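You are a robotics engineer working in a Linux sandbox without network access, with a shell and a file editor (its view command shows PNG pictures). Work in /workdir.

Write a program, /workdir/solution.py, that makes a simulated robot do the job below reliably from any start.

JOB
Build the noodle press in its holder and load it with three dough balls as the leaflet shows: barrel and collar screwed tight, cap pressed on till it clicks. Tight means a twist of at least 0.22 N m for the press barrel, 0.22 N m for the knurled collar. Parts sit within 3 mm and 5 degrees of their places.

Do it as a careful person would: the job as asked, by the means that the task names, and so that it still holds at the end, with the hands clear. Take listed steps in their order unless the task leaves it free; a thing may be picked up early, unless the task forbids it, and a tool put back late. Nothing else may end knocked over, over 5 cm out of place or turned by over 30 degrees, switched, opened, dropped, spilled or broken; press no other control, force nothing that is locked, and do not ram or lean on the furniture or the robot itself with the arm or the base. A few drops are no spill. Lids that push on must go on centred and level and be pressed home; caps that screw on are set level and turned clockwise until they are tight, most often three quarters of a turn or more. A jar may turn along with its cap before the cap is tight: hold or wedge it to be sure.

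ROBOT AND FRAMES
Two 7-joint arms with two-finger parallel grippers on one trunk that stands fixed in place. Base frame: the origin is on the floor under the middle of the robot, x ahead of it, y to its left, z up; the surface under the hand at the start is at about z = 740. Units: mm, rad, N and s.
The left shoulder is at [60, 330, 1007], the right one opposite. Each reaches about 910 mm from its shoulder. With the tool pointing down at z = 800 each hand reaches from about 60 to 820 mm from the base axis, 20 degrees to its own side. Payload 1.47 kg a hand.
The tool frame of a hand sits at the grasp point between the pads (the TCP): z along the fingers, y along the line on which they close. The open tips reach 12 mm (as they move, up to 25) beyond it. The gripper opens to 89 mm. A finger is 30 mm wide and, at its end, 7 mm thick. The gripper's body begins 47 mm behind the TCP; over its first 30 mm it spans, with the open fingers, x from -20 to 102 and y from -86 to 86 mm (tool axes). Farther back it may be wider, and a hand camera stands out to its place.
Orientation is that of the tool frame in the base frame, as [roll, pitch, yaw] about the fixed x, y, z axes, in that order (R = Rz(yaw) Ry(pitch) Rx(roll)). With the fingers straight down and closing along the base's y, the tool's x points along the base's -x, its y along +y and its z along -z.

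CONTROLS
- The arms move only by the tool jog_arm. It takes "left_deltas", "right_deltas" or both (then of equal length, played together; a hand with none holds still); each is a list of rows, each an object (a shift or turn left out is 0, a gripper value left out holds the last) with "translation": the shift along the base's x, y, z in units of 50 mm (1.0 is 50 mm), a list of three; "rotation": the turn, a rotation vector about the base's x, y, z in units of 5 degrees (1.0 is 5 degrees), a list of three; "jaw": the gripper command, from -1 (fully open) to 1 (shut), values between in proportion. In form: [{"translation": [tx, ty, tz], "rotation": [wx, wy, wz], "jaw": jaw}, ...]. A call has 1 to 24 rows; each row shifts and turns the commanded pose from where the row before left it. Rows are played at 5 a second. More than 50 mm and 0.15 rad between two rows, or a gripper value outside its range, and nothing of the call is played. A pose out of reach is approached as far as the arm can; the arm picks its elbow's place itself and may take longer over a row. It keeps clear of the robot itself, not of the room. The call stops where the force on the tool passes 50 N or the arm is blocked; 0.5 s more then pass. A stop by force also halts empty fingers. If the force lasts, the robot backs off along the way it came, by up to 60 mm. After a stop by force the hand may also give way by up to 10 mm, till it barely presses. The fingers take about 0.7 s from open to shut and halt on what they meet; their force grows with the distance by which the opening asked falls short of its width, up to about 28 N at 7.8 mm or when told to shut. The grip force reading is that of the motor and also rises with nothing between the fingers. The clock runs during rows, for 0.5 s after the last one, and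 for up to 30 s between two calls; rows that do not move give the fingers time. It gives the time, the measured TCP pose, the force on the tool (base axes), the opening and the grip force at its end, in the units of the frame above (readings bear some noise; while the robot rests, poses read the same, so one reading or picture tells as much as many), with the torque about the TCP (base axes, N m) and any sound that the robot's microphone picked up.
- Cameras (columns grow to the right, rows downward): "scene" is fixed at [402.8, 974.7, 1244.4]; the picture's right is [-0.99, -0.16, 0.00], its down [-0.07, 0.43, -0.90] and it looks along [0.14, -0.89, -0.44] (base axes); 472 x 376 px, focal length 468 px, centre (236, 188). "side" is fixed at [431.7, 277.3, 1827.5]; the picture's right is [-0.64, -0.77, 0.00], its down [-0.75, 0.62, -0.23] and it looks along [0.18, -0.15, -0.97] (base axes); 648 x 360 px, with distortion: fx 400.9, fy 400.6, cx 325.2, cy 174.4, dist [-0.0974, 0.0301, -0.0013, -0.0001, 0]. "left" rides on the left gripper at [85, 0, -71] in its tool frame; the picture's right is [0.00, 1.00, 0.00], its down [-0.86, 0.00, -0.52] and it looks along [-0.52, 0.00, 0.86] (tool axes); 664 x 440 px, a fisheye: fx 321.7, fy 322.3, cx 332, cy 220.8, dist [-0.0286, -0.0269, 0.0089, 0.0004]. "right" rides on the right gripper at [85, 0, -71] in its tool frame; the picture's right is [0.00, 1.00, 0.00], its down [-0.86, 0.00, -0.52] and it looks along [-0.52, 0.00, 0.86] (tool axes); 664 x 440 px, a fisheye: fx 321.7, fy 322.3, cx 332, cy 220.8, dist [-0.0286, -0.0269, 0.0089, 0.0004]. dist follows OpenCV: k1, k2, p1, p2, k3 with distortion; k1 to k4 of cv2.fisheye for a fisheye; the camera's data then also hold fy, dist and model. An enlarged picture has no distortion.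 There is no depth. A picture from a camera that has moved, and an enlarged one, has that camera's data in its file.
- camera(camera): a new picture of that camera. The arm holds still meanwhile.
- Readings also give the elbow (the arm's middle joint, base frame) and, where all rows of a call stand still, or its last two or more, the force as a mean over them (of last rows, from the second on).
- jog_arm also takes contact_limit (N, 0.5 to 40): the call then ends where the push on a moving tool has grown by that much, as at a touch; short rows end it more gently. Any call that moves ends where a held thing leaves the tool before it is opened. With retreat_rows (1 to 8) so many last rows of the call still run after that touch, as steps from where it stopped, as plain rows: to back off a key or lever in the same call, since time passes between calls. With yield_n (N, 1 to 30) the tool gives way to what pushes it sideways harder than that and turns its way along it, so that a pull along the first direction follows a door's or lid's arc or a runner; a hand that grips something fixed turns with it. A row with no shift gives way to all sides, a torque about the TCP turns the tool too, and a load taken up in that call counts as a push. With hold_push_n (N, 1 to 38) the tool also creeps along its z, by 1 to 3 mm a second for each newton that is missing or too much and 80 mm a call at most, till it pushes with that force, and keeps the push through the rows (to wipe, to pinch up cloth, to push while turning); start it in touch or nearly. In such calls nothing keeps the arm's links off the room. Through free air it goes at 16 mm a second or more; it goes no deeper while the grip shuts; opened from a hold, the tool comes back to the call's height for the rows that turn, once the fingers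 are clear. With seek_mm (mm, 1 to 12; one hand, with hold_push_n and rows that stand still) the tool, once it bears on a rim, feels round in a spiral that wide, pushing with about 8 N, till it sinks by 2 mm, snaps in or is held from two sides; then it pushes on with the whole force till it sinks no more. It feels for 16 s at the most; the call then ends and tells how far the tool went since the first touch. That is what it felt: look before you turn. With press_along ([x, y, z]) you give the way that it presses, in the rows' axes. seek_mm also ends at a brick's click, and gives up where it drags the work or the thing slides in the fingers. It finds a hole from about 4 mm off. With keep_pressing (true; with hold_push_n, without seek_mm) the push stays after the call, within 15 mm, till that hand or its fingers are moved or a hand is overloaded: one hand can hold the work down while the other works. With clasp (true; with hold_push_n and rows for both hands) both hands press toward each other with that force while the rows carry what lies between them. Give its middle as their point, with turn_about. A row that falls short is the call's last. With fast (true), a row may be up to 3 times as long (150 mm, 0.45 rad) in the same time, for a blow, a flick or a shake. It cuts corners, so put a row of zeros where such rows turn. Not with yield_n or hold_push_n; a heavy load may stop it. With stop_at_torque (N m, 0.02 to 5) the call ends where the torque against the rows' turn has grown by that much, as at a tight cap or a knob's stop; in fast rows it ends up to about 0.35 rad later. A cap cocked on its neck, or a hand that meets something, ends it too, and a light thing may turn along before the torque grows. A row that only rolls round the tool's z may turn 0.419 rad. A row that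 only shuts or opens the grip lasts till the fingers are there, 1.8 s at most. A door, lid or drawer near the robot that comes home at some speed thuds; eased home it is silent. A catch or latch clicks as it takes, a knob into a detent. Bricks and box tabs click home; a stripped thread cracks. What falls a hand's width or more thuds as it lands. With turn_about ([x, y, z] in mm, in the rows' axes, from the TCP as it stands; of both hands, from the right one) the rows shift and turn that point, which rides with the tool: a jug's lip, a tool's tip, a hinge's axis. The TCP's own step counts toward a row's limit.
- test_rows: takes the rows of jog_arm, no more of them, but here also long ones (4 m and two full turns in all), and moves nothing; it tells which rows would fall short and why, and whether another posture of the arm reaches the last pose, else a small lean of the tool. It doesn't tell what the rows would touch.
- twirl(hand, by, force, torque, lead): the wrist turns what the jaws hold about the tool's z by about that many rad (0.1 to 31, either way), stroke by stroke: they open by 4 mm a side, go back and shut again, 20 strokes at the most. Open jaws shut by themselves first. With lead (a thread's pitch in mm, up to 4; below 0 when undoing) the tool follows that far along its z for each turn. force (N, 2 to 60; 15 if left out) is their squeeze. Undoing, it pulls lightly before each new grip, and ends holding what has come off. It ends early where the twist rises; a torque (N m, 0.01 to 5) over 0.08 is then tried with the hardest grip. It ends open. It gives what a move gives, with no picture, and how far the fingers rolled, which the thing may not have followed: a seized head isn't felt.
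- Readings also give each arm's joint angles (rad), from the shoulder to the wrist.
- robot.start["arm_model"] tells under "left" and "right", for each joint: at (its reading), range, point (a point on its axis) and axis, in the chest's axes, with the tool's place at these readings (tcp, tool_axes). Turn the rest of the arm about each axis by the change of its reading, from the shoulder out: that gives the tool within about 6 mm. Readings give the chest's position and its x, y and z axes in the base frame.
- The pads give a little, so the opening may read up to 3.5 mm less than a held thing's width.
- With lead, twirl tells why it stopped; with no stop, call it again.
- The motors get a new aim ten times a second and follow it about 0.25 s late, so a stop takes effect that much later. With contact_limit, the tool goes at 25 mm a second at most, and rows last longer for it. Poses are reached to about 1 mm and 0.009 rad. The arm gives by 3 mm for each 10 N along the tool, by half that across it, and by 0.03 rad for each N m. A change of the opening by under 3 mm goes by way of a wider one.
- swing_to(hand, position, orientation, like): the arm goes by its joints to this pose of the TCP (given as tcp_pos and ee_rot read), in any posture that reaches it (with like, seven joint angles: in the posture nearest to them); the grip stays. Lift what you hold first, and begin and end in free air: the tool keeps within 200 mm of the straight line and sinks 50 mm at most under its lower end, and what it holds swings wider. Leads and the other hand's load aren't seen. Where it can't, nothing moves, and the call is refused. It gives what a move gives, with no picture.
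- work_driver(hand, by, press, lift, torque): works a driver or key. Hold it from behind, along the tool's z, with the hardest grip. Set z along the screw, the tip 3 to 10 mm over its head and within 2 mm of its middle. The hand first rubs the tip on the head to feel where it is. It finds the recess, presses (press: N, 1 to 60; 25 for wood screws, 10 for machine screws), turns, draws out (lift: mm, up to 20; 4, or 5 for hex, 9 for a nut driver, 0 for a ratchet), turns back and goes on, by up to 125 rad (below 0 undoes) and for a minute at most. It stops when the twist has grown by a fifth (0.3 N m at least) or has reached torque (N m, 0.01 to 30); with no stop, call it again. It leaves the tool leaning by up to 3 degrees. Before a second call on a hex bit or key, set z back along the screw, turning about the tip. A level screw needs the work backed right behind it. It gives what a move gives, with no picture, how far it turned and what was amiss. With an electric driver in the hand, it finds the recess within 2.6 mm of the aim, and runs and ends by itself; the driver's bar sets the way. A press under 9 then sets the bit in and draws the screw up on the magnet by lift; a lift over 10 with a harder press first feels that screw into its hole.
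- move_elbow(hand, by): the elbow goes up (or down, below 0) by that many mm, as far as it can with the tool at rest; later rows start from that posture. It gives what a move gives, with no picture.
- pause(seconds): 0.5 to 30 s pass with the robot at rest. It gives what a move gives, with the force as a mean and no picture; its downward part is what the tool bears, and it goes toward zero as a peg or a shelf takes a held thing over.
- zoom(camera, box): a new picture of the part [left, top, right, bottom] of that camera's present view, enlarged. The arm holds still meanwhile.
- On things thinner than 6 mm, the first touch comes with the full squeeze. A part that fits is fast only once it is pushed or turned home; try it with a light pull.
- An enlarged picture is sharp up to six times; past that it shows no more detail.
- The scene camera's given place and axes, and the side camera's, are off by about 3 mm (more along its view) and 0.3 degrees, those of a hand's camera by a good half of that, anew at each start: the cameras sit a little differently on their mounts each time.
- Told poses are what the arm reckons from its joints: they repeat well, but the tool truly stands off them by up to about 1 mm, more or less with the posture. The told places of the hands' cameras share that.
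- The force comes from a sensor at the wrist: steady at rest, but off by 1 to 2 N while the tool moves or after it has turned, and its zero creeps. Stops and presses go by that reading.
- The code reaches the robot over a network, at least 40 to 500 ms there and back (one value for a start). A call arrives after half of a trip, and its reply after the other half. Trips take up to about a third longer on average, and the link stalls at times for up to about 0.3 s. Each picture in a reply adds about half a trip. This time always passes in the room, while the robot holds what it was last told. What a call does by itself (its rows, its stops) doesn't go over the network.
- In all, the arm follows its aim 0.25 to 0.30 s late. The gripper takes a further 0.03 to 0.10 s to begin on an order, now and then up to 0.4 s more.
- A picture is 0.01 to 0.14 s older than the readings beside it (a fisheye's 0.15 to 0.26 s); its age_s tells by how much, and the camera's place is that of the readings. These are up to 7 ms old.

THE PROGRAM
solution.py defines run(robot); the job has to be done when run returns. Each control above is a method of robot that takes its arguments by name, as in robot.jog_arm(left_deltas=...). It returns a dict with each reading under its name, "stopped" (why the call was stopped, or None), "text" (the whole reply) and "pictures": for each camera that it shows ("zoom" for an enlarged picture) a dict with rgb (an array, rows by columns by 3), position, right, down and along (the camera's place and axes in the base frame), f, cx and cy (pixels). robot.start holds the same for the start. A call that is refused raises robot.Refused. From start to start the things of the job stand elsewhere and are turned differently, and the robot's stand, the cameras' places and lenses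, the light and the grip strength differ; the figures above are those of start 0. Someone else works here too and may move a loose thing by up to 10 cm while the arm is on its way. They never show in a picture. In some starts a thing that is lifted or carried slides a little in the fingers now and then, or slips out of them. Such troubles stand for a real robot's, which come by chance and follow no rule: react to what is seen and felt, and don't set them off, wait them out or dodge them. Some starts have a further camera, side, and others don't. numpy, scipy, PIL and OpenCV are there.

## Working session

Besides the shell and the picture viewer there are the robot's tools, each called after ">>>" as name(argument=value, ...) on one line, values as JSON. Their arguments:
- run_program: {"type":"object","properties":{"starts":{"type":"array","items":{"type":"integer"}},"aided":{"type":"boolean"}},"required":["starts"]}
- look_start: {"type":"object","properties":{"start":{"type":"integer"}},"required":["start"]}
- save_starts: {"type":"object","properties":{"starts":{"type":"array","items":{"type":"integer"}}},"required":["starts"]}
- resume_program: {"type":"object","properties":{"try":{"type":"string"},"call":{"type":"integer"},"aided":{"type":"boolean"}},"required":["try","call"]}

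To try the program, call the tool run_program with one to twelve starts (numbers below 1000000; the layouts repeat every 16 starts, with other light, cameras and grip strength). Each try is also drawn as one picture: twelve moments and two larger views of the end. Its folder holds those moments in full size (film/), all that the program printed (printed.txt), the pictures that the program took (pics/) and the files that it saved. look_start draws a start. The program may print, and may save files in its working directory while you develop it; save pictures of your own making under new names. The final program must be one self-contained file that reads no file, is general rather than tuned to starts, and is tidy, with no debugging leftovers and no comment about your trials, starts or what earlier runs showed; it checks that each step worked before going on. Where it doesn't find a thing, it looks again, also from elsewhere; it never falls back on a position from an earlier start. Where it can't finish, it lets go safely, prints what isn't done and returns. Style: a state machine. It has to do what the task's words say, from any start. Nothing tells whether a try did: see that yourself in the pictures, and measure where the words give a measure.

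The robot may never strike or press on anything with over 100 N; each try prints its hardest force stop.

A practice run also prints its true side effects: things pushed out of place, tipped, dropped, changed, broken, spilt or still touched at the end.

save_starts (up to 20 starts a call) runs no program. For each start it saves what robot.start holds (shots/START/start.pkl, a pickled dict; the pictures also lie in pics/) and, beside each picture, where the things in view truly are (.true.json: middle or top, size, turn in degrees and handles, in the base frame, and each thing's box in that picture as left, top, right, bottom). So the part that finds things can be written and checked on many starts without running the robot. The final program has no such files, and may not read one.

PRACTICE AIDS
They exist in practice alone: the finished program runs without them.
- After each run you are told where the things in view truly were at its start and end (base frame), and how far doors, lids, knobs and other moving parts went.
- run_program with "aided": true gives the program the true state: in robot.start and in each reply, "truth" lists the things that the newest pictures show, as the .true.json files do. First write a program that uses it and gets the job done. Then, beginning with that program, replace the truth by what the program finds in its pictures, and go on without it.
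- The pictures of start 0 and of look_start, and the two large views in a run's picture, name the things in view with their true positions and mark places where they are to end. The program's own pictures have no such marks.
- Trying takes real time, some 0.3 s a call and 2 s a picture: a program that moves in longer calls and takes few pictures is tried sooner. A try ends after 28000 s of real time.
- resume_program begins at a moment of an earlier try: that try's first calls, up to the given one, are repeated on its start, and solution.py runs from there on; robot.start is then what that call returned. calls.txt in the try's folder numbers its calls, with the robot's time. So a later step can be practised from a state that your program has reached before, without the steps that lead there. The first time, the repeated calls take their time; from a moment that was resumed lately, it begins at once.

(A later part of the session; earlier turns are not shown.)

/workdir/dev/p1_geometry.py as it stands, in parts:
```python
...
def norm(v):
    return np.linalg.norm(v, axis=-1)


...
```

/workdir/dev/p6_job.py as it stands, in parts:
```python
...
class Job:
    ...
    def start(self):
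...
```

```bash
cd /workdir/dev && cat p5_plan.py
```

```text
# ------------------------------------------------------------------------------------------- parts

@dataclass(frozen=True)
class Part:
    """A part and its place. Mouth, seat and ledge are heights above the foot of its host."""
    name: str
    shape: Shape
    width: float                # between the fingers
    tips: float                 # how far above its foot the finger tips end
    steepest: float             # how far the hand may lean while it holds the part
    host: str                   # what it goes in or on
    mouth: float                # where its foot meets the host
    seat: float                 # where its foot ends up
    ledge: float = 0.0          # how far down the fingers can follow it
    thread: float = 0.0         # how much of the way it is screwed
    clicks: bool = False
    squeeze: float = OPEN       # how much narrower than the part the fingers are told to be


PARTS = [
    Part('die ring', RING, 48, 21.5, 30, 'holder', 26, 14),
    Part('die', DIE, 39, 6, 30, 'die ring', 35, 28, ledge=35),
    Part('seal', SEAL, 57, 0.7, 15, 'die ring', 35, 20),
    Part('barrel', BARREL, 56, 68, 30, 'die ring', 35, 25, thread=9),
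    Part('yoke', YOKE, 72, 1.5, 30, 'barrel', 127, 92),
    Part('collar', COLLAR, 58, 2, 45, 'barrel', 127, 110, thread=9),
    *(Part(f'dough ball {n + 1}', BALL, 28, 5, 45, 'barrel', 127, 17 + 26 * n, ledge=127, squeeze=6) for n in range(3)),
    Part('peg', PEG, 36, 44, 45, 'barrel', 127, 97),
    Part('bar', BAR, 52, 1.5, 30, 'peg', 105, 75),
    Part('cap', CAP, 26, 3, 45, 'peg', 105, 91, clicks=True),
]
ABOVE_MOUTH = 12.0
LIFT = 30.0


@dataclass
class Grasp:
    tool: Pose                  # in the frame of the part
    width: float
    cost: float
    fits_press: bool            # whether the part can go onto the press like this


def grasp_of(part, pitch=0.0, along=0.0, roll=0.0):
    """A grasp leaning by pitch about the closing line. Long parts may be taken by a handle, also leaning sideways."""
    width = 31 if along else part.width
    orientation = turn(roll * X) @ DOWN @ turn(pitch * Y)
    height = part.tips + 7 * abs(math.sin(math.radians(pitch))) + (width / 2 + 6) * abs(math.sin(math.radians(roll)))
    tips = np.array([8 * np.sign(-pitch), 0, tip(width)])
    return Grasp(Pose(along * X + height * Z - orientation @ tips, orientation), width,
                 (abs(pitch) / 22) ** 1.5 + abs(roll) / 4 + abs(along) / 60, not along and not (pitch and part.thread))


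@lru_cache(maxsize=None)
def grasps(part):
    pitches = spread(part.steepest, 15)
    found = [grasp_of(part, pitch) for pitch in pitches]
    if part.shape.period == 180:
        found += [grasp_of(part, *way) for way in itertools.product(pitches, (-92, 92), spread(18, 6))]
    return sorted(found, key=lambda grasp: grasp.cost)


def spins(period):
    return [Pose(R=turn(angle * Z)) for angle in range(0, 360, period or 15)]


def seat_of(part, bodies):
    """Where a part belongs, on its host as that stands now."""
    host = bodies[part.host].pose
    return Pose(host.outward(part.seat * Z), turn(swing(Z, host.axis)) @ bodies['holder'].pose.R)


# ---------------------------------------------------------------------------------------- planning

def segment_distance(points, a, b):
    share = np.clip((points - a) @ (b - a) / norm(b - a) ** 2, 0, 1)
    return norm(points - a - share[:, None] * (b - a))


def lowest(tool, opening, load=None):
    """The height of the lowest point of a hand and of the load that it holds."""
    corners = hand_corners(round(opening)).reshape(-1, 3)
    return tool.outward(np.concatenate([corners, load.hull]) if load else corners)[:, 2].min()


def backed(tool, by):
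    return tool.shifted(-by * tool.axis)


def standoff(tool, opening, body):
    """The tool drawn back from a grasp till its camera sees all of the body."""
    return backed(tool, tip(opening) + 45 - tool.inward(body.hull)[:, 2].min())


class Space:
    """The room in which one arm may move."""

    def __init__(self, arm, bodies, idle_hand=()):
        self.arm, self.bodies = arm, bodies
        self.cloud = np.concatenate([np.reshape(idle_hand, (-1, 3)), *(body.hull for body in bodies)])

    def clearance(self, tool, opening, load=None, fingers=True):
        """The gap between the arm with its load and the nearest thing; gaps over 30 count as 30."""
        local = tool.inward(self.cloud)
        boxes = hand_boxes(round(opening))[0 if fingers else 4:, :, None]
        near = local[(np.abs(local - (25, 0, -60)) < 120).all(1)]
        gaps = [norm(np.maximum(0, np.maximum(boxes[:, 0] - near, near - boxes[:, 1])))]
        joints = [backed(tool, 160).p, backed(tool, WRIST_BEHIND).p, self.arm.wrist(tool), self.arm.shoulder]
        high = self.cloud[self.cloud[:, 2] > min(joint[2] for joint in joints) - 80]
        gaps += [segment_distance(high, a, b) - 50 for a, b in itertools.pairwise(joints)]
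        if load:
            gaps.append(load.distance(local, 30))
        return min(gap.min(initial=30) for gap in gaps)

    def strain(self, *tools):
        """What it costs the arm to take these poses; infinite if it can't."""
        twist = self.arm.twist(self.arm.stance_of(tools[0]))
        if not 20 <= twist <= 315 or not all(map(self.arm.reaches, tools)):
            return math.inf
        stretch = max(norm(self.arm.wrist(tool) - self.arm.shoulder) for tool in tools)
        return max(0, stretch - ARM_LONGEST + 25) / 40 + abs(twist - 150) / 600

    def path_cost(self, stances, opening, load):
        cost = sum(norm(b[:3] - a[:3]) for a, b in itertools.pairwise(stances))
        for tool in map(pose_at, steps_along(stances, 15, 8)):
            gap = self.clearance(tool, opening, load) if self.arm.reaches(tool) else 0
            if gap < 2:
                return math.inf
            cost += 0.3 * (30 - gap) ** 2
        return cost

    def cheapest(self, paths, opening, load):
        return min(((self.path_cost(path, opening, load), path) for path in paths), key=lambda way: way[0])

    def drawn_in(self, stance, by):
        return stance + np.pad(by * unit((self.arm.shoulder - stance[:3])[:2]), (0, 4))

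    def ways_up(self, stance, height):
        """Paths that rise from a stance, perhaps first backing out and perhaps drawing the arm in."""
        out = stance - np.pad(70 * unit(pose_at(stance).axis[:2].round(1)), (0, 4))
        for first, pull in itertools.product((stance, out, self.drawn_in(stance, 70)), (0, 50, 130)):
            top = self.drawn_in(first, pull)
            top[2] = max(top[2], height)
            yield [stance, first, top]

    def route(self, start, goal, floor, opening, load=None):
        """Stances from start to goal: up till the hand and its load are above the floor, across, and down."""
        if norm(goal - start) < 70 and self.path_cost([start, goal], opening, load) < 1000:
            return [goal]
        hang = max(stance[2] - lowest(pose_at(stance), opening, load) for stance in (start, goal))
        best_cost, best = math.inf, None
        for height in floor + hang + np.arange(0, 300, 45):
            if 2 * height - start[2] - goal[2] + norm((goal - start)[:2]) > best_cost:
                break
            up_cost, up = self.cheapest(self.ways_up(start, height), opening, load)
            down_cost, down = self.cheapest(self.ways_up(goal, height), opening, load)
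            ways = ([up[-1], self.drawn_in((up[-1] + down[-1]) / 2, by), down[-1]] for by in (0, 120, 240, -120))
            cost, across = self.cheapest(ways, opening, load)
            if up_cost + cost + down_cost < best_cost:
                best_cost, best = up_cost + cost + down_cost, up + across + down[::-1]
        if best is None:
            raise Trouble(f'the {self.arm.name} arm has no free way')
        return [b for a, b in itertools.pairwise(best) if norm(b - a) > 0.01]


def closeness(gap):
    return math.inf if gap < 3 else max(0, 20 - gap) ** 2 / 80


@dataclass
class Pick:
    cost: float
    tool: Pose = None
    opening: float = OPEN


@dataclass
class Place:
    cost: float
    tool: Pose = None
    hover: Pose = None          # where the hand waits before it goes there


@dataclass
class Plan:
    cost: float
    arm: Arm = None
    grasp: Grasp = None
    pick: Pick = None
    aside: Place = None         # a free spot on the table, if the part can't go onto the press at once


def least(options, default):
    return min(options, key=lambda option: option.cost, default=default)


class Planner:
    """Chooses hands, grasps and free spots among the bodies, given by name."""

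    def __init__(self, arms, bodies, bare, built):
        self.arms, self.bodies, self.bare, self.built = arms, bodies, bare, built

    def space(self, arm, without=None):
        return Space(arm, [body for name, body in self.bodies.items() if name != without])

    def clutter(self, points):
        """The share of the points that have something other than bare table under them."""
        return 1 - sample(self.bare, (points - GROUND[0, 0])[:, 1::-1] / CELL, cv2.BORDER_CONSTANT).mean()

    def picks(self, space, part, pose, grasp):
        body = Body(part.shape, pose)
        on_press = norm((body.middle - self.bodies['holder'].middle)[:2]) < 12
        for spin in spins(180 if part.shape.period == 180 else 0):
            tool = pose * spin * grasp.tool
            above = standoff(tool, grasp.width, body)
            strain = space.strain(tool, above, tool.shifted(LIFT * Z))
            if strain == math.inf or lowest(tool, grasp.width) < TABLE:
                continue
            for slack, cost in ((16, 0), (8, 1)):
                opening = grasp.width + slack
                cost += closeness(min(space.clearance(tool, opening, fingers=not on_press),
                                      space.clearance(backed(tool, 30), opening), space.clearance(above, opening)))
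                cost += self.clutter(tool.outward(hand_corners(round(opening))[4:].reshape(-1, 3)))
                if lowest(tool, grasp.width) < TABLE + 12:
                    across = np.linspace(grasp.width / 2 + 3, opening / 2 + 10, 6)
                    cost += 6 * self.clutter(tool.outward(lattice(spread(18, 3), [*across, *-across], [tip(opening)])))
                yield Pick(strain + cost, tool, opening)

    def places_on_press(self, space, part, load, width):
        """Ways to bring a load, given in the tool frame, to its seat."""
        seat = seat_of(part, self.bodies)
        for spin in spins(part.shape.period):
            tool = seat * spin * load.pose.inverse()
            entry = tool.shifted((part.mouth - part.seat + ABOVE_MOUTH) * seat.axis)
            if space.strain(entry) == math.inf:
                continue
            deepest = tool.shifted(max(0, self.bodies[part.host].pose.p[2] + part.ledge - lowest(tool, width)) * Z)
            gap = min(space.clearance(entry, width, fingers=False), space.clearance(deepest, width + 14, fingers=False))
            asides = [side * (width / 2 + 35) * Y for side in (1, -1)] if part.shape.period == 180 else [-55 * X]
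            for aside in asides:
                hover = entry.shifted(tool.R @ aside * (1, 1, 0) + 8 * Z)
                yield Place(space.strain(entry, hover) + closeness(min(gap, space.clearance(hover, width, load))),
                            tool, hover)

    def places_on_table(self, space, load, width, pose):
        for spin in spins(180 if load.shape.period == 180 else 0):
            tool = pose * spin * load.pose.inverse()
            hover = tool.shifted(LIFT * Z)
            strain = space.strain(tool, hover, standoff(tool, width, Body(load.shape, pose)))
            if strain < math.inf:
                gap = min(space.clearance(tool, width + 14, load), space.clearance(hover, width, load))
                yield Place(strain + closeness(gap), tool, hover)

    def ways_to_take(self, part, pose, onto_press):
        """For each arm, its best way to pick a part up, counting the way onto the press if so asked."""
        for arm in self.arms:
            space, best = self.space(arm, part.name), Plan(math.inf)
            for grasp in grasps(part):
                if grasp.cost >= best.cost or onto_press and not grasp.fits_press:
                    continue
                pick = least(self.picks(space, part, pose, grasp), Pick(math.inf))
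                cost = grasp.cost + pick.cost
                if onto_press and cost < best.cost:
                    load = Body(part.shape, pick.tool.inverse() * pose)
                    cost += least(self.places_on_press(space, part, load, grasp.width), Place(math.inf)).cost
                best = least([best, Plan(cost, arm, grasp, pick)], best)
            yield best

    def delivery(self, part, pose):
        return least(self.ways_to_take(part, pose, True), None)

    def free_spots(self, part):
        """Poses on bare table, well away from everything, the nearest to the part first."""
        here = self.bodies[part.name].middle
        cloud = self.space(None, part.name).cloud * (1, 1, 0)
        outline = part.shape.hull * (1, 1, 0)
        outline = np.concatenate([outline / 2, outline, outline + 18 * np.sign(outline)])
        for spot in sorted(lattice(np.arange(330, 660, 40), spread(480, 40)), key=lambda spot: norm(spot - here)):
            pose = resting(part.shape, self.bodies['holder'].pose.R, spot)
            gap = Body(part.shape, pose).distance(cloud + (TABLE + 2) * Z, 60).min()
            if gap > 50 and self.clutter(pose.outward(outline)) < 0.02:
                yield pose

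    def spot_aside(self, arm, part, load, width):
        """Where an arm can put a part down so that it is easy to take onto the press from there."""
        space, options = self.space(arm, part.name), []
        for pose in self.free_spots(part):
            place = least(self.places_on_table(space, load, width, pose), Place(math.inf))
            if place.cost < 3:
                place.cost = place.cost / 2 + self.at_turn_of(part).delivery(part, pose).cost
                options.append(place)
                if place.cost < 0.5 + 0.1 * len(options):
                    break
        return least(options, Place(math.inf))

    def relay(self, part):
        """A plan to move a part to a better spot."""
        pose = self.bodies[part.name].pose
        for plan in sorted(self.ways_to_take(part, pose, False), key=lambda plan: plan.cost):
            if plan.cost < math.inf:
                load = Body(part.shape, plan.pick.tool.inverse() * pose)
                plan.aside = self.spot_aside(plan.arm, part, load, plan.grasp.width)
                plan.cost += 2.5 + plan.aside.cost
                if plan.cost < math.inf:
                    return plan
        return Plan(math.inf)

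    def at_turn_of(self, part):
        """The planner for the time when all earlier parts are on the press."""
        bodies = dict(self.bodies)
        for earlier in PARTS[self.built:PARTS.index(part)]:
            bodies[earlier.name] = Body(earlier.shape, seat_of(earlier, bodies))
        return Planner(self.arms, bodies, self.bare, PARTS.index(part))

    def plan(self, part):
        """Straight onto the press if it is the part's turn and that is easy; else by way of a free spot."""
        direct = self.delivery(part, self.bodies[part.name].pose) if part is PARTS[self.built] else Plan(math.inf)
        return direct if direct.cost < 3 else least([direct, self.relay(part)], None)

    def effort(self, part):
        """How hard a part is to pick up."""
        return least(self.ways_to_take(part, self.bodies[part.name].pose, False), None).cost

    def next_part(self):
        """The part whose turn it is, unless a later one is in its way or would be shut in by it."""
        part, *later = PARTS[self.built:]
        later = [other for other in later if other.name in self.bodies]
        if part.name in self.bodies and self.effort(part) > 6:
            for other in later:
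                rest = {name: body for name, body in self.bodies.items() if name != other.name}
                if Planner(self.arms, rest, self.bare, self.built).effort(part) < 4 and self.effort(other) < 5:
                    return other
        if part.shape is YOKE:
            for other in later:
                if self.at_turn_of(other).effort(other) > self.effort(other) + 2:
                    return other
        return part
```

```bash
cd /workdir/dev && cat p6_job.py
```

```text
# ----------------------------------------------------------------------------------- state machine

PARKING = np.array([270.0, 450.0, 1060.0])
LOOKOUTS = np.array([(560, 180, 1040), (420, 270, 1060), (480, 0, 1060), (600, 400, 1020), (330, 100, 1040)], float)
TRIES_PER_PART = 7


class Job:
    """Each state is a method that does one step, checks it, and returns the next state."""

    def __init__(self, robot):
        self.robot = robot
        self.arms = [Arm(robot, 'left'), Arm(robot, 'right')]
        self.arm = self.arms[0]             # the arm at work; the other one is parked
        self.bodies = {}                    # all that has been found, by name
        self.bare = np.zeros(GROUND.shape[:2], np.float32)
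        self.built = 0                      # how many of PARTS are in their places
        self.part, self.plan, self.place = PARTS[0], None, None
        self.load = None                    # the part in the fingers, in the tool frame
        self.troubles = Counter()

    def run(self):
        state = self.start
        while state:
            try:
                state = state()
            except (Trouble, self.robot.Refused) as trouble:
                print(f'{self.part.name}: {trouble}')
                self.troubles[self.part] += 1
                state = self.recover if self.troubles[self.part] < TRIES_PER_PART else self.give_up

    # ------------------------------------------------------------------------------------ moving

    @property
    def planner(self):
        return Planner(self.arms, self.bodies, self.bare, self.built)

    @property
    def idle_arm(self):
        return self.arms[self.arm is self.arms[0]]

    def go(self, stance):
        """Takes the working arm to a stance, over the top of every loose thing."""
        idle = self.idle_arm.pose.outward(lattice(spread(100, 50), spread(80, 40), range(-300, 30, 40)))
        space = Space(self.arm, list(self.bodies.values()), idle)
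        floor = TABLE + 25 + max([50] + [part.shape.height for part in PARTS[self.built:]])
        self.arm.travel(space.route(self.arm.stance, stance, floor, self.arm.opening, self.load))

    def park(self):
        self.go(self.arm.upright(PARKING * (1, self.arm.side, 1)))

    def use(self, arm):
        if arm is not self.arm:
            self.park()
            self.arm = arm

    def check_grip(self):
        if abs(self.arm.opening - self.plan.grasp.width + 1) > 4:
            raise Trouble(f'it is not properly between the fingers, which are {self.arm.opening:.0f} mm apart')

    def let_go(self):
        """Opens the fingers and draws the hand back till it sees the part."""
        arm, width = self.arm, self.plan.grasp.width
        body = self.bodies[self.part.name] = Body(self.part.shape, arm.pose * self.load.pose)
        self.load = None
        arm.open_to(width + 14)
        if not arm.creep(backed(arm.pose, 20)):
            raise Trouble('the hand caught on something as it drew back')
        arm.travel([arm.stance_of(standoff(arm.pose, width, body), arm.twist(arm.stance))])

    # ----------------------------------------------------------------------------------- looking

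    def others(self, name):
        """What may hide the thing of that name."""
        held = [Body(self.load.shape, self.arm.pose * self.load.pose)] if self.load else []
        return held + [body for other, body in self.bodies.items() if other not in (name, 'leaflet')]

    def look(self):
        view = self.arm.look()
        if 'leaflet' in self.bodies:
            front = self.bodies['leaflet'].hull
            view.cover(front[view.pose.inward(front)[:, 2] > 0])
        self.bare = np.maximum(self.bare, view.from_above('table', TABLE) > 0.5)
        return view

    def lookouts(self):
        """Wide views: from where the hand is, and then from one lookout after another."""
        yield self.look()
        for points in (LOOKOUTS[:2], LOOKOUTS[2:]):
            for arm in (self.arm, self.idle_arm):
                self.use(arm)
                for point in points:
                    self.go(arm.upright(point * (1, arm.side, 1), 20))
                    yield self.look()

    def examine(self, name, shape, guess):
        """Looks closely at a thing that should lie near a guess; notes where it is, or forgets it."""
        view = self.arm.zoom(guess.outward(shape.hull), 14)
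        sighting = fit_loose(view, shape, guess, 8, self.others(name))
        self.bodies.pop(name, None)
        if convincing(shape, sighting):
            self.bodies[name] = Body(shape, sighting.pose)
        return name in self.bodies

    def find(self, view, name, shape):
        """Looks for a thing in a wide view; tells whether it was found."""
        for score, pose in candidates(view, shape, upright_ways(shape), self.others(name))[:5]:
            inside = pose.outward((shape.hull - shape.middle) * 0.7 + shape.middle)
            taken = any((other.distance(inside) < 1).mean() > 0.15 or norm(other.middle - inside.mean(0)) < 16
                        for other in self.others(name))
            if score > 0.6 and not taken and self.examine(name, shape, pose):
                return True
        return False

    def find_parts(self, view):
        """Looks for the loose parts that aren't known, the big ones first; gives those still missing."""
        missing = [part for part in PARTS[self.built:] if part.name not in self.bodies]
        return [part for part in sorted(missing, key=lambda part: -part.shape.radius)
                if not self.find(view, part.name, part.shape)]

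    def sight_host(self):
        """Measures, with the camera of the working hand, where the host of the part stands."""
        name = self.part.host
        host = self.bodies[name]
        top = host.hull[host.shape.hull[:, 2] > host.shape.height - 36]
        view = self.arm.zoom(top[norm((top - host.middle)[:, :2]) < 45], 10)
        if host.shape is PEG:
            sighting = fit_freely(view, PEG, leanings(self.bodies['barrel'].pose, host.pose),
                                  lattice(spread(3, 1), spread(3, 1)), self.others(name))
        else:
            sighting = fit_level(view, host.shape, host.pose, 5, self.others(name))
        if sighting.edges < 0.45:
            raise Trouble(f'the {name} is not seen where it should be')
        self.bodies[name] = Body(host.shape, sighting.pose)

    def sight_load(self):
        """Measures how the part sits in the fingers. Unless it has slid, the grasp tells its height best."""
        tool, shape, others = self.arm.pose, self.load.shape, list(self.bodies.values())
        pose = tool * self.load.pose
        near = self.load.hull[norm(self.load.hull[:, :2]) < 90]
        view = self.arm.zoom(tool.outward(near[near[:, 2] > -10]), 12)
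        firm = refine(view, shape, pose, (3, 3, 2, 1, 1, 3 if shape.period else 0.01), others, pose.R)
        poses = [pose.turned(pitch * tool.R[:, 1], tool.outward(15 * Z)) for pitch in spread(24, 3)]
        slid = fit_freely(view, shape, poses, lattice(spread(10, 1), [0], spread(14, 2)) @ tool.R.T, others)
        sighting = slid if slid.edges > firm.edges + 0.05 else firm
        if sighting.edges < 0.35:
            raise Trouble('it is not seen in the fingers')
        sunk = (pose.p - sighting.pose.p) @ pose.axis
        self.load = Body(shape, tool.inverse() * sighting.pose.shifted(sunk * pose.axis * (abs(sunk) < 3)))

    # ------------------------------------------------------------------------------------ states

    def start(self):
        for self.arm in sorted(self.arms, key=lambda arm: -arm.side * arm.pose.p[1]):
            self.go(self.arm.upright(LOOKOUTS[1] * (1, self.arm.side, 1), 20))
            self.arm.wood = self.arm.look().table_colour()
        views = [arm.look() for arm in self.arms]
        self.use(self.idle_arm)
        if not any(self.find(view, 'holder', HOLDER) for view in self.lookouts()):
            raise Trouble('the holder is not to be seen')
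        holder = self.bodies['holder']
        holder.pose = Pose((*holder.pose.p[:2], TABLE), levelled(holder.pose.R))
        leaflet = fit_leaflet(views, holder.pose)
        if leaflet:
            self.bodies['leaflet'] = Body(LEAFLET, leaflet.shifted(-6 * X))
        return self.calibrate

    def calibrate(self):
        """Finds out how each camera sits on its mount, by looking at the holder with the wrist turned four ways."""
        for arm in (self.arm, self.idle_arm):
            self.use(arm)
            holder = self.bodies['holder']
            outward = unit(np.cross(holder.middle - arm.shoulder, Z))
            for lean in range(0, 50, 5):
                tools = [pose_at(arm.upright(holder.middle + 175 * Z, twist)).turned(lean * outward, holder.middle)
                         for twist in (295, 205, 115, 25)]
                if all(map(arm.reaches, tools)):
                    break
            equations, seen = [], []
            for tool in tools:
                self.go(arm.stance_of(tool))
                sighting = fit_level(arm.zoom(holder.hull, 8), HOLDER, holder.pose, 9, self.others('holder'), rise=9)
                if sighting.edges > 0.4:
                    equations.append(np.hstack([-tool.R, np.eye(3, 2)]))
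                    seen.append(sighting.pose.p - TABLE * Z)
            if len(seen) < 3:
                raise Trouble('the holder is not seen well enough')
            solution = np.linalg.lstsq(np.vstack(equations), np.concatenate(seen), rcond=None)[0]
            arm.lens_error += solution[:3]
            holder.pose.p[:2] = solution[3:]
        return self.survey

    def survey(self):
        for count, view in enumerate(self.lookouts()):
            if not self.find_parts(view) and count >= 4:
                break
        return self.choose

    def choose(self):
        if self.built == len(PARTS):
            return self.finish
        self.part = self.planner.next_part()
        return self.approach if self.part.name in self.bodies else self.search

    def search(self):
        if any(self.part not in self.find_parts(view) for view in self.lookouts()):
            return self.choose
        raise Trouble('it is nowhere to be seen')

    def approach(self):
        """Goes to just above the part and makes sure that it still lies there."""
        part, body = self.part, self.bodies[self.part.name]
        plan = self.plan = self.planner.plan(part)
        if plan.cost == math.inf:
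            raise Trouble('no hand can get at it')
        self.use(plan.arm)
        self.arm.open_to(plan.pick.opening)
        self.go(self.arm.stance_of(standoff(plan.pick.tool, plan.grasp.width, body)))
        if not self.examine(part.name, part.shape, body.pose):
            return self.search
        now = self.bodies[part.name]
        if norm(now.hull - body.hull).max() > 6:
            return self.approach
        plan.pick.tool = now.pose * body.pose.inverse() * plan.pick.tool
        return self.pick

    def pick(self):
        arm, part, tool = self.arm, self.part, self.plan.pick.tool
        if not (arm.creep(backed(tool, 6), 4) and arm.creep(tool, 4, 2) and arm.settle(tool)):
            raise Trouble('the fingers met something on the way down')
        arm.open_to(max(0, self.plan.grasp.width - part.squeeze))
        self.check_grip()
        self.load = Body(part.shape, tool.inverse() * self.bodies.pop(part.name).pose)
        arm.creep(tool.shifted(LIFT * Z), 15)
        self.check_grip()
        return self.set_aside if self.plan.aside else self.carry

    def set_aside(self):
        arm, place = self.arm, self.plan.aside
        self.go(arm.stance_of(place.hover))
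        self.check_grip()
        if arm.creep(place.tool.shifted(5 * Z), 4):
            arm.creep(place.tool.shifted(-1 * Z), 3, 1.5)
        self.let_go()
        if not self.examine(self.part.name, self.part.shape, self.bodies[self.part.name].pose):
            raise Trouble('it is not where it was put down')
        return self.choose

    def carry(self):
        """Brings the part next to the press, and measures both from there."""
        planner = self.planner
        places = planner.places_on_press(planner.space(self.arm), self.part, self.load, self.plan.grasp.width)
        self.place = least(places, Place(math.inf))
        if self.place.cost == math.inf:
            raise Trouble("it can't go onto the press the way it is held")
        self.go(self.arm.stance_of(self.place.hover))
        self.check_grip()
        self.sight_load()
        self.sight_host()
        return self.insert

    def insert(self):
        """Lowers the part along its host's axis till it bears, feeling for the opening if it catches."""
        arm, part = self.arm, self.part
        held, seat = arm.pose * self.load.pose, seat_of(part, self.bodies)
        spin = (seat.inverse() * held).yaw
        spin -= wrap(spin, part.shape.period) if part.shape.period else 0
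        seated = seat * Pose(R=turn(spin * Z)) * self.load.pose.inverse()
        ledge = self.bodies[part.host].pose.p[2] + part.ledge + 1 - lowest(seated, self.plan.grasp.width)
        end = max(ledge, part.thread)

        def at(height):
            return seated.shifted(height * seat.axis)

        def short():
            return (arm.pose.p - seated.p) @ seat.axis - end

        mouth = max(part.mouth - part.seat, end)
        if not (arm.creep(at(mouth + ABOVE_MOUTH)) and arm.settle(at(mouth + 4))):
            raise Trouble('it touched something above the press')
        arm.heard = ''
        for _ in range(3):
            arm.creep(at(end if ledge > 0 else end - 3), 4, 1.5)
            self.check_grip()
            if short() < (5 if part.clicks else 3):
                return self.screw if part.thread else self.press if part.clicks else self.release
            arm.jog([{}] * 3, hold_push_n=6, seek_mm=3, press_along=list(-seat.axis))
            offset = arm.pose.p - seated.p
            seated = seated.shifted(offset - offset @ seat.axis * seat.axis)
        raise Trouble(f'it stuck {short():.0f} mm above its place')

    def screw(self):
        arm, part = self.arm, self.part
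        arm.jog([{}] * 4, hold_push_n=8)
        for _ in range(6):
            reply = arm.call('twirl', hand=arm.name, by=6.3, force=25, torque=0.35, lead=3)
            if reply['stopped']:
                break
        self.load.pose = arm.pose.inverse() * seat_of(part, self.bodies)
        if 'torque asked for' not in str(reply['stopped']):
            raise Trouble('it did not get tight')
        return self.release

    def press(self):
        along = list(-seat_of(self.part, self.bodies).axis)
        for force in (12, 15, 20):
            self.arm.jog([{}] * 8, hold_push_n=force, press_along=along)
            if self.arm.heard:
                return self.release
        raise Trouble('it did not click')

    def release(self):
        self.let_go()
        return self.check

    def check(self):
        """Makes sure by eye that the part sits in its place."""
        part, seat = self.part, seat_of(self.part, self.bodies)
        self.bodies[part.name] = Body(part.shape, seat)
        view = self.arm.zoom(self.bodies[part.name].hull, 12)
        fit_freely(view, part.shape, [seat], lattice(spread(4, 1), spread(4, 1)), self.others(part.name))
        self.built += 1
        return self.choose

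    def recover(self):
        return self.give_up

    def finish(self):
        self.park()
        print('The press is built and loaded.')

    def give_up(self):
        print('Not done:', ', '.join(part.name for part in PARTS[self.built:]))


def leanings(barrel, peg):
    """The ways in which the peg may lean in the barrel."""
    pivot = barrel.outward(112 * Z)
    upright = Pose((*pivot[:2], peg.p[2]))
    return [upright] + [upright.turned(turn(yaw * Z) @ X * 3, pivot) for yaw in range(0, 360, 45)]


def run(robot):
    Job(robot).run()
```

```bash
cd /workdir/dev && cat p2_vision.py p4_scene.py
```

```text
# ------------------------------------------------------------------------------------------ vision

# Ranges of log(red / green), log(blue / green) and log(brightness), all relative to the table top.
COLOURS = {
    'table': ((-0.02, 0.02), (-0.04, 0.05), (-1.0, 0.6)),
    'brown': ((0.08, 0.26), (-0.16, 0.04), (-1.3, 0.2)),
    'brass': ((-0.08, 0.28), (-1.00, -0.20), (-1.5, 0.8)),
    'grey': ((-0.18, -0.05), (0.13, 0.34), (-0.9, 1.0)),
    'white': ((-0.16, -0.035), (0.09, 0.30), (-0.7, 1.0)),
    'red': ((0.35, 1.40), (-0.08, 0.16), (-1.6, 0.2)),
    'maroon': ((0.08, 0.28), (0.03, 0.22), (-1.5, -0.1)),
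    'pale': ((0.05, 0.11), (-0.11, -0.02), (-0.6, 0.6)),
    'green': ((-1.00, -0.30), (-0.20, 0.10), (-1.5, 0.2)),
}

CELL = 2.5
GROUND = lattice(np.arange(200, 1000, CELL), spread(700, CELL), [TABLE]).reshape(int(800 / CELL), -1, 3)


def sample(image, uv, outside=cv2.BORDER_REPLICATE):
    """The values of an image at pixel positions."""
    flat = uv.reshape(-1, 2).astype(np.float32)
    padded = np.resize(flat, (math.ceil(len(flat) / 1024), 1024, 2))
    values = cv2.remap(image, padded, None, cv2.INTER_LINEAR, borderMode=outside)
    return values.reshape(-1, *image.shape[2:])[:len(flat)].reshape(*uv.shape[:-1], *image.shape[2:])


def blur(image, sigma):
    return cv2.GaussianBlur(image, (0, 0), max(sigma, 0.5))


def colour_features(rgb):
    red, green, blue = np.moveaxis(np.log(rgb + np.float32(8)), -1, 0)
    return np.stack([red - green, blue - green, (red + green + blue) / 3], -1)


class View:
    """A picture with its camera. `wood` is the colour that the table has in this camera."""

    def __init__(self, picture, wood=None):
        self.rgb = picture['rgb']
        self.size = np.array(self.rgb.shape[1::-1])
        axes = Rotation.from_matrix(np.transpose([picture['right'], picture['down'], picture['along']]))
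        self.pose = Pose(picture['position'], axes.as_matrix())
        self.focal = np.array([picture['f'], picture.get('fy', picture['f'])])
        self.centre = np.array([picture['cx'], picture['cy']]) - 0.5
        self.fisheye = picture['dist'] if picture.get('model') == 'fisheye' else None
        self.wood = wood
        self.uncovered = np.ones(self.rgb.shape[:2], np.uint8)
        self.likeness, self.levels = {}, {}

    def project(self, points):
        local = self.pose.inward(points)
        if self.fisheye is None:
            scale = 1 / np.maximum(local[..., 2], 1e-3)
        else:
            off_axis = norm(local[..., :2]) + 1e-9
            angle = np.arctan2(off_axis, local[..., 2])
            scale = angle * np.polyval([*self.fisheye[::-1], 1], np.minimum(angle, 1.3) ** 2) / off_axis
        return self.centre + self.focal * local[..., :2] * scale[..., None]

    def shows(self, points):
        uv = self.project(points)
        ahead = unit(self.pose.inward(points))[..., 2] > 0.5
        return ahead & ((uv > 2) & (uv < self.size - 3)).all(-1) & (sample(self.uncovered, uv) > 0)

    def cover(self, corners):
        """Leaves out the part of the picture that a convex thing with these corners takes up."""
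        if len(corners):
            cv2.fillConvexPoly(self.uncovered, cv2.convexHull(self.project(corners).astype(np.int32)), 0)

    def scale(self, point):
        """Pixels per mm near a point."""
        across = unit(np.cross(point - self.pose.p, self.pose.R.T[:2]))
        return norm(self.project(point + across) - self.project(point)).mean()

    def table_colour(self):
        ground = lattice(np.arange(300, 750, 10), self.pose.p[1] * 0.5 + spread(300, 10), [TABLE])
        return np.median(sample(self.features, self.project(ground[self.shows(ground)])), axis=0)

    @cached_property
    def features(self):
        return colour_features(blur(self.rgb.astype(np.float32), 0.8))

    def like(self, colour):
        """For each pixel, from 0 to 1, how much it looks like that colour."""
        if colour not in self.likeness:
            low, high = np.transpose(COLOURS[colour]) + self.wood
            excess = np.maximum(0, np.maximum(low - self.features, self.features - high)) / (0.02, 0.03, 0.25)
            self.likeness[colour] = np.exp(-(excess ** 2).sum(-1)).astype(np.float32) * self.uncovered
        return self.likeness[colour]

    def from_above(self, colour, height):
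        """A map over GROUND of how much a level plane at that height looks like that colour."""
        height = round(height / 4) * 4
        if height not in self.levels:
            plane = GROUND + (height - TABLE) * Z
            self.levels[height] = np.where(self.shows(plane)[..., None], self.project(plane), -9).astype(np.float32)
        return sample(self.like(colour), self.levels[height], cv2.BORDER_CONSTANT)

    def edge_field(self, sigma):
        """Contrast at each pixel as (cos, sin) of twice its direction, then its strength; all squared."""
        features = blur(self.features, sigma) * np.float32((2.0, 1.5, 1.0)) * np.float32(math.hypot(sigma, 1.2))
        du, dv = (cv2.Sobel(features, cv2.CV_32F, *order, scale=2.5 / 8) for order in ((1, 0), (0, 1)))
        return np.stack([du * du - dv * dv, 2 * du * dv, du * du + dv * dv], -1).sum(2)

    def unhidden(self, points, bodies):
        """Which of the points are in the picture with nothing in front of them."""
        steps = np.concatenate([np.arange(0.0, 24, 1.5), np.arange(24, 260, 4.0)])
        seen = self.shows(points)
        for body in bodies:
            rays = self.pose.p - points[seen]
            passing = norm(np.cross(body.middle - points[seen], unit(rays))) < body.shape.radius + 5
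            which, rays = np.flatnonzero(seen)[passing], rays[passing]
            lengths = np.minimum(steps, norm(rays)[:, None] - 30)
            way = points[which, None] + unit(rays)[:, None] * lengths[..., None]
            seen[which] = body.distance(way).min(1, initial=1.0) > -0.35
        return seen


def visible_edges(view, body, others):
    """The edges that a body would show in a view, as points and tangents in the body's own frame."""
    points, tangents, radii = body.shape.contours
    sight = body.pose.inward(view.pose.p) - points
    sight -= tangents * (sight * tangents).sum(-1)[:, None]
    lean = np.clip(radii / norm(sight), -0.9, 0.9)[:, None]
    side = np.cross(tangents, unit(sight)) * np.sqrt(1 - lean ** 2) + unit(sight) * lean
    points = points + radii[:, None] * side
    keep = (radii == 0) | (body.shape.distance(points) > -0.08)
    keep[keep] = view.unhidden(body.pose.outward(points[keep]), [body, *others])
    return points[keep], tangents[keep]


def edge_normals(view, pose, points, tangents):
    uv = view.project(pose.outward(points))
    along = unit(view.project(pose.outward(points + 0.1 * tangents)) - uv)
    return uv, along[:, ::-1] * (1, -1)


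def doubled(normals):
    return np.stack([normals[:, 0] ** 2 - normals[:, 1] ** 2, 2 * normals[:, 0] * normals[:, 1]], -1)


def visible_patches(view, body, others, most=160):
    points, colours = body.shape.patches
    chosen = np.random.default_rng(0).permutation(len(points))[:2 * most]
    points, colours = body.pose.outward(points[chosen]), colours[chosen]
    seen = body.distance(points + 2 * unit(points - view.pose.p)) < -0.5
    seen[seen] = view.unhidden(points[seen], [body, *others])
    return points[seen], colours[seen]


def colour_match(view, points, colours):
    """The share of surface points that have their colour; `points` may hold many placings of them."""
    uv = view.project(points)
    found = [sample(view.like(c), uv[..., colours == c, :], cv2.BORDER_CONSTANT).sum(-1) for c in set(colours)]
    return sum(found) / max(len(colours), 1)


def match(view, shape, poses, shifts, others=()):
    """Tries each pose with each shift. Gives (score, pose) for the best shift of each, the best first."""
    scale = view.scale(poses[0].outward(shape.middle))
    field = view.edge_field(0.5 * scale)
    field = blur(field[..., :2] / (field[..., 2:] + 0.2 ** 2), 0.7 * scale)
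    results = []
    for pose in poses:
        points, tangents = visible_edges(view, Body(shape, pose), others)
        patches, colours = visible_patches(view, Body(shape, pose), others)
        if len(points) < 12 or len(patches) < 6:
            continue
        some = slice(None, None, math.ceil(len(points) / 160))
        normals = edge_normals(view, pose, points[some], tangents[some])[1]
        uv = view.project(pose.outward(points[some]) + shifts[:, None])
        scores = (sample(field, uv, cv2.BORDER_CONSTANT) * doubled(normals)).sum(-1).mean(-1)
        scores += 0.5 * colour_match(view, patches + shifts[:, None], colours)
        results.append((scores.max(), pose.shifted(shifts[scores.argmax()])))
    return sorted(results, key=lambda result: -result[0])


def edge_peaks(field, uv, normals, scale, reach):
    """Looks across each edge. Gives offsets in mm, and weights that are above zero where an edge lies."""
    step = max(0.5, 0.12 * scale)
    offsets = spread(reach * scale + 2 * step, step)
    across = uv[:, None] + offsets[:, None] * normals[:, None]
    along = (normals[:, ::-1] * (1, -1))[:, None] * max(1.0, 0.5 * scale)
    values = sum(sample(field, across + k * along) for k in (-1, 0, 1)) / 3
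    strength = np.sqrt(np.maximum((values[..., :2] * doubled(normals)[:, None]).sum(-1), 0))
    before, here, after = strength[:, :-2], strength[:, 1:-1], strength[:, 2:]
    peak = (here > before) & (here >= after) & (here > 0.04) & (here ** 2 > 0.7 * values[:, 1:-1, 2])
    between = np.where(peak, (after - before) / (2 * (2 * here - before - after) + 1e-9), 0)
    return (offsets[1:-1] + between * step) / scale, peak * here ** 2 / (here ** 2 + 0.12 ** 2)


@dataclass
class Sighting:
    pose: Pose
    edges: float            # the share of the shape's edges that were seen where they belong
    colour: float           # the share of its surface that had the right colour

    @property
    def score(self):
        return self.edges + 0.3 * self.colour


def refine(view, shape, pose, slack, others=(), frame=np.eye(3), reach=3.0):
    """Draws a pose onto the edges in a view.

    `slack` is how far it may shift along and turn about the axes of `frame` without good evidence.
    """
    scale = view.scale(pose.outward(shape.middle))
    field = view.edge_field(0.15 * scale)
    fine = max(0.3, 0.7 / scale)
    stiffness = np.diag(1 / np.array(slack, float) ** 2)
    moved = np.zeros(6)
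    for widest in (reach * 0.6, reach * 0.3, fine, None):
        points, tangents = visible_edges(view, Body(shape, pose), others)
        if len(points) < 12:
            return Sighting(pose, 0.0, 0.0)
        uv, normals = edge_normals(view, pose, points, tangents)
        offsets, weights = edge_peaks(field, uv, normals, scale, reach)
        if widest is None:
            break
        points, middle = pose.outward(points), pose.outward(shape.middle)
        motions = [*frame.T, *(np.radians(np.cross(axis, points - middle)) for axis in frame.T)]
        slopes = np.stack([((view.project(points + 0.1 * m) - uv) * normals).sum(-1) for m in motions], -1)
        slopes /= 0.1 * scale
        change = np.zeros(6)
        for width in np.geomspace(max(widest, fine), max(widest / 2, fine), 6):
            pull = weights * np.exp(-0.5 * ((offsets - (slopes @ change)[:, None]) / width) ** 2)
            pull /= (pull.sum(1, keepdims=True) + 0.1) * 8 * width ** 2
            change = np.linalg.solve((slopes.T * pull.sum(1)) @ slopes + stiffness,
                                     slopes.T @ (pull * offsets).sum(1) - stiffness @ moved)
        moved += change
        pose = pose.turned(frame @ change[3:], middle).shifted(frame @ change[:3])
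    edges = (np.minimum(2 * weights, 1) * np.exp(-0.5 * (offsets / (1.3 * fine)) ** 2)).max(1).mean()
    return Sighting(pose, edges, colour_match(view, *visible_patches(view, Body(shape, pose), others)))


# ---------------------------------------------------------------------------------- finding things

def resting(shape, orientation, at=(0.0, 0.0)):
    """The pose of a shape that lies on the table with its middle over a point."""
    middle = orientation @ shape.middle
    return Pose((at[0] - middle[0], at[1] - middle[1], TABLE - (shape.hull @ orientation[2]).min()), orientation)


def upright_ways(shape):
    return [turn(yaw * Z) for yaw in range(0, shape.period or 1, 10 if shape.radius < 60 else 5)]


def colour_map(view, shape, pose):
    """For each place on the table, how well the colours there suit the shape."""
    side = spread(shape.radius + 15, CELL)
    score, area = 0, 0
    for slab in shape.slabs:
        height = pose.outward((slab.low + slab.high) / 2 * Z)[2]
        window = pose.inward(lattice(side, side, [height]).reshape(len(side), -1, 3))
        inside, around = slab.distance(window) < 0, np.abs(shape.distance(window, 15) - 10) < 5
        kernel = inside - 0.7 * around * inside.sum() / around.sum()
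        score += cv2.filter2D(view.from_above(slab.colour, height), -1, kernel, borderType=cv2.BORDER_CONSTANT)
        area += inside.sum()
    return score / area


def yawed(shape, pose, by):
    """A pose and its neighbours, turned about the vertical by up to that angle."""
    if not shape.period and abs(pose.axis[2]) > 0.9:
        return [pose]
    return [pose.turned(yaw * Z, pose.outward(shape.middle)) for yaw in spread(by, 150 / shape.radius)]


def candidates(view, shape, ways, others, count=7):
    """Where a wide view may show a shape on the table, as (score, pose), the likeliest first."""
    maps = np.array([colour_map(view, shape, resting(shape, way)) for way in ways])
    best = maps.max(0)
    found = []
    while count and best.max() > 0.15:
        cell = np.unravel_index(best.argmax(), best.shape)
        best[norm(GROUND - GROUND[cell]) < min(shape.radius, 25)] = 0
        pose = resting(shape, ways[maps[:, cell[0], cell[1]].argmax()], GROUND[cell])
        hull = pose.outward(shape.hull)
        if view.shows(hull).mean() > 0.7:
            count -= 1
            found += match(view, shape, yawed(shape, pose, 4), lattice(spread(8, 1.6), spread(8, 1.6)), others)[:1]
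    return sorted(found, key=lambda result: -result[0])


def convincing(shape, sighting):
    return sighting.edges > (0.5 if shape.radius > 45 else 0.62) and sighting.colour > 0.35


def levelled(orientation):
    """The nearest orientation in which a part stands or lies on a level surface."""
    axis = orientation[:, 2]
    return turn(swing(axis, axis * (Z if abs(axis[2]) > 0.7 else X + Y))) @ orientation


def fit_freely(view, shape, poses, shifts, others):
    """The best fit near any of the poses, with position and tilt left free."""
    slack = (9, 9, 9, 9, 9, 9 if shape.period else 0.01)
    fits = [refine(view, shape, pose, slack, others, pose.R) for _, pose in match(view, shape, poses, shifts, others)[:3]]
    return max(fits, key=lambda sighting: sighting.score, default=Sighting(poses[0], 0.0, 0.0))


def fit_level(view, shape, pose, leeway, others, rise=0.01):
    """The best fit near a pose whose tilt is known, and whose height is known to within `rise`."""
    around = lattice(spread(leeway, 1), spread(leeway, 1))
    poses = yawed(shape, pose, 6)
    for _, pose in match(view, shape, poses, around, others)[:1]:
        return refine(view, shape, pose, (9, 9, rise, 0.01, 0.01, 9 if len(poses) > 1 else 0.01), others)
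    return Sighting(pose, 0.0, 0.0)


def fit_loose(view, shape, guess, leeway, others):
    """Fits a part near a guess. It lies flat on the table unless the view shows it to rest on something."""
    middle = guess.outward(shape.middle)
    rise = (view.pose.p - middle) / (view.pose.p - middle)[2]
    orientation = levelled(guess.R)
    raised = middle[2] - resting(shape, orientation).outward(shape.middle)[2]
    flat = fit_level(view, shape, resting(shape, orientation, middle - raised * rise), leeway, others)
    poses = [flat.pose, guess]
    if flat.edges < 0.7:
        poses += [flat.pose.turned(turn(yaw * Z) @ X * 12, flat.pose.outward(shape.middle)) for yaw in range(0, 360, 45)]
    around = lattice(spread(4, 1), spread(4, 1))
    free = fit_freely(view, shape, poses, np.concatenate([around, around + 9 * rise]), others)
    apart = norm(free.pose.outward(shape.middle) - flat.pose.outward(shape.middle))
    differs = apart > 3.5 or angle_between(free.pose.axis, flat.pose.axis) > 4
    return free if differs and free.edges > flat.edges + 0.1 else flat


def fit_leaflet(views, holder):
    """The leaflet's front, which leans back somewhere behind the holder: the fit that most views agree with."""
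    poses = [Pose(holder.p + 230 * X, turn((yaw - 90) * Z) @ turn(70 * X)) for yaw in spread(8, 2)]
    shifts = lattice(spread(75, 3), spread(200, 5))
    fits = [pose for view in views for score, pose in match(view, LEAFLET, poses, shifts)[:1] if score > 0.6]
    return min(fits, key=lambda pose: sum(norm(pose.p - other.p) for other in fits), default=None)
```

```bash
cd /workdir && tail -30 runs/017_start1/out.txt | cut -c1-260; ls shots | head -30; cat > dev/t12.py <<'E'
import pickle,numpy as np
from scipy.spatial.transform import Rotation as R
np.set_printoptions(precision=2,suppress=True,linewidth=200)
s=pickle.load(open('/workdir/shots/1/start.pkl','rb'))
m=s['arm_model']['right']
print(m.keys() if isinstance(m,dict) else type(m))
print(m)
E
python3 dev/t12.py
```

```text
     load [-12.6   1.3  31.9] w 27.9 twist 159
[188 t=693 cpu=38] insert dough ball 2
[191 t=700 cpu=38] release dough ball 2
[194 t=704 cpu=38] check dough ball 2
     #35 fit_freely BALL [589.4  20.8 829.7] tilt 0.0 yaw 90.3 e 0.81 c 0.30 err [-1.6  0.8 -6.3] true tilt 69 yaw 35.0
[195 t=704 cpu=39] choose dough ball 2
[195 t=704 cpu=39] approach dough ball 3
     #36 fit_loose BALL [ 599.6 -236.0  753.8] tilt 0.0 yaw 0.0 e 0.92 c 0.95 err [-0.4  0.0 -0.2] true tilt 0 yaw 168.0
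     plan right cost 0.5 grasp 0.0 lean 0 twist 190 open 44 
[199 t=715 cpu=40] pick dough ball 3
[205 t=726 cpu=40] carry dough ball 3
     #37 refine BALL [569.3 -27.0 941.1] tilt 0.1 yaw 60.6 e 0.86 c 0.67 err [ 0.3 -1.0  0.1] true tilt 1 yaw -132.0
     #38 fit_freely BALL [569.5 -26.6 941.5] tilt 20.9 yaw 60.6 e 0.98 c 0.70 err [ 0.5 -0.6  0.5] true tilt 1 yaw -132.0
     #39 fit_level BARREL [595.7  19.1 842.5] tilt 0.0 yaw 90.3 e 0.76 c 0.74 err [ 0.7 -0.9  0.5] true tilt 0 yaw -23.0
     load [ 6.0  0.2 29.8] w 27.5 twist 150
[208 t=730 cpu=41] insert dough ball 3
     209 jog_arm {'contact_limit': 6.0} [590.2, 11.5, 949.8] F [0.1, -0.2, 0.5] w 27.5 right hand out of reach, approached as far as the arm can: row 10 (row 10: the arm is stretched; short by 5.0 mm and 0.035 rad)
     210 jog_arm {'contact_limit': 6.0} [589.7, 12.2, 948.9] F [0.2, 0.3, -0.6] w 27.5 right hand out of reach, approached as far as the arm can: row 1 (row 1: the arm is stretched; short by 4.0 mm and 0.017 rad)
     211 jog_arm {'contact_limit': 6.0} [589.6, 12.1, 948.8] F [-0.2, -0.6, 0.2] w 27.5 right hand out of reach, approached as far as the arm can: row 1 (row 1: the arm is stretched; short by 4.0 mm and 0.017 rad)
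     212 jog_arm {'contact_limit': 6.0} [589.5, 12.2, 948.8] F [0.2, 0.4, -0.1] w 27.5 right hand out of reach, approached as far as the arm can: row 1 (row 1: the arm is stretched; short by 4.0 mm and 0.017 rad)
     213 jog_arm {'contact_limit': 6.0} [588.6, 13.0, 948.6] F [-0.1, -0.2, -0.6] w 27.5 right hand out of reach, approached as far as the arm can: row 1 (row 1: the arm is stretched; short by 4.0 mm and 0.017 rad)
     214 jog_arm {'contact_limit': 4} [587.6, 13.5, 944.7] F [0.1, 0.7, -0.5] w 27.5 right hand out of reach, approached as far as the arm can: row 5 (row 5: the arm is stretched; short by 3.0 mm and 0.017 rad)
     215 jog_arm {'hold_push_n': 6, 'seek_mm': 3} [591.3, 12.7, 933.8] F [-1.8, -2.3, 6.6] w 27.5 right hand out of reach, approached as far as the arm can: row 3 (row 3: the arm is stretched; short by 0.0 mm and 0.0 rad) the right tool went since the first to
     216 jog_arm {'contact_limit': 4} [591.4, 12.6, 933.9] F [-1.5, 0.1, 3.6] w 27.5 touch
[216 t=759 cpu=41] release dough ball 3
     218 jog_arm {'contact_limit': 6.0} [589.9, 13.4, 936.6] F [-0.4, -0.1, -0.3] w 42.5 right hand out of reach, approached as far as the arm can: row 2 (row 2: the arm is stretched; short by 5.0 mm and 0.0 rad)
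     219 jog_arm {} [589.6, 13.8, 939.0] F [-0.3, -0.1, -0.3] w 42.5 right hand out of reach, approached as far as the arm can: row 1 (row 1: the arm is stretched; short by 18.0 mm and 0.0 rad)
  TROUBLE the right arm fell short of its aim
[219 t=762 cpu=41] recover dough ball 3
[219 t=762 cpu=41] give_up dough ball 3
0
1
10
11
12
13
14
15
2
3
4
5
6
7
8
9
dict_keys(['at', 'range', 'point', 'axis', 'slides', 'tcp', 'tool_axes'])
{'at': [0.63076, -0.12479, -0.1227, 2.00451, -0.01676, 1.26048, -2.62672], 'range': [[-3.05433, 3.05433], [-2.02458, 2.05949], [-3.05433, 3.05433], [-0.05236, 3.15905], [-3.05433, 3.05433], [-1.65806, 3.10669], [-3.05433, 3.05433]], 'point': [[60.0, -330.0, 0.0], [60.0, -330.0, 0.0], [30.5, -351.5, 290.7], [76.1, -326.2, 297.2], [381.3, -155.4, 266.6], [381.3, -155.4, 266.6], [447.6, -118.0, 169.6]], 'axis': [[0.0, 0.0, 1.0], [-0.5897, 0.8076, 0.0], [-0.1006, -0.0734, 0.9922], [-0.4872, 0.8732, 0.0152], [0.8294, 0.4681, -0.3049], [-0.4917, 0.8708, -0.0006], [0.0007, -0.0003, -1.0]], 'slides': [False, False, False, False, False, False, False], 'tcp': [447.7, -118.1, 19.8], 'tool_axes': [[-1.0, 0.0008, -0.0007], [0.0008, 1.0, -0.0003], [0.0007, -0.0003, -1.0]]}
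```

```bash
cd /workdir && cat > dev/t12.py <<'E'
import pickle,numpy as np
from scipy.spatial.transform import Rotation as R
np.set_printoptions(precision=2,suppress=True,linewidth=200)
s=pickle.load(open('/workdir/shots/1/start.pkl','rb'))
m=s['arm_model']['right']
print(s['chest position'],s['chest axes'])
def fk(q):
    Rm=np.eye(3); p=np.zeros(3); pts=[];axs=[]
    for a,pt,ax,qq in zip(m['at'],m['point'],m['axis'],q):
        pt=np.array(pt);ax=np.array(ax)
        pts.append(Rm@pt+p); axs.append(Rm@ax)
        r=R.from_rotvec(ax*(qq-a)).as_matrix()
        p=p+Rm@(pt-r@pt); Rm=Rm@r
    return np.array(pts)+s['chest position'],np.array(axs),Rm@m['tcp']+p+s['chest position'],Rm@np.array(m['tool_axes']).T
q=[0.492, 1.138, 0.75, 0.372, -0.766, 1.983, -0.337]
pts,axs,t,T=fk(q); print(pts,axs,t,T,np.linalg.norm(pts[4]-pts[0]))
for j4 in np.arange(0,3.2,.2):
    q[3]=j4; pts,axs,t,T=fk(q); print(round(j4,1),np.linalg.norm(pts[4]-pts[0]))
E
python3 dev/t12.py
```

```text
[0.0, 0.2, 1007.1] [[1.0, 0.0, 0.0], [0.0, 1.0, 0.0], [0.0, 0.0, 1.0]]
[[  60.   -329.8  1007.1 ]
 [  60.   -329.8  1007.1 ]
 [ 294.4  -204.15 1130.02]
 [ 291.71 -164.97 1095.1 ]
 [ 566.8    22.87 1206.  ]
 [ 566.8    22.87 1206.  ]
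 [ 609.49   47.74 1093.03]] [[ 0.    0.    1.  ]
 [-0.47  0.88  0.  ]
 [ 0.8   0.43  0.42]
 [-0.6   0.51  0.62]
 [ 0.73  0.67  0.15]
 [-0.67  0.74 -0.09]
 [-0.14 -0.24 -0.96]] [589.18  12.33 948.9 ] [[ 0.47  0.87 -0.14]
 [ 0.84 -0.49 -0.24]
 [-0.27 -0.   -0.96]] 648.6786437461848
0.0 635.8954931988153
0.2 645.5215220865487
0.4 648.7419650052198
0.6 645.5239748806082
0.8 635.9003737644176
1.0 619.9694002273975
1.2 597.8939712997027
1.4 569.9005254767516
1.6 536.2775839088018
1.8 497.374294863599
2.0 453.59948867777564
2.2 405.42236419201197
2.4 353.3774167073856
2.6 298.0804184563647
2.8 240.27600689308755
3.0 180.99224085187535
```

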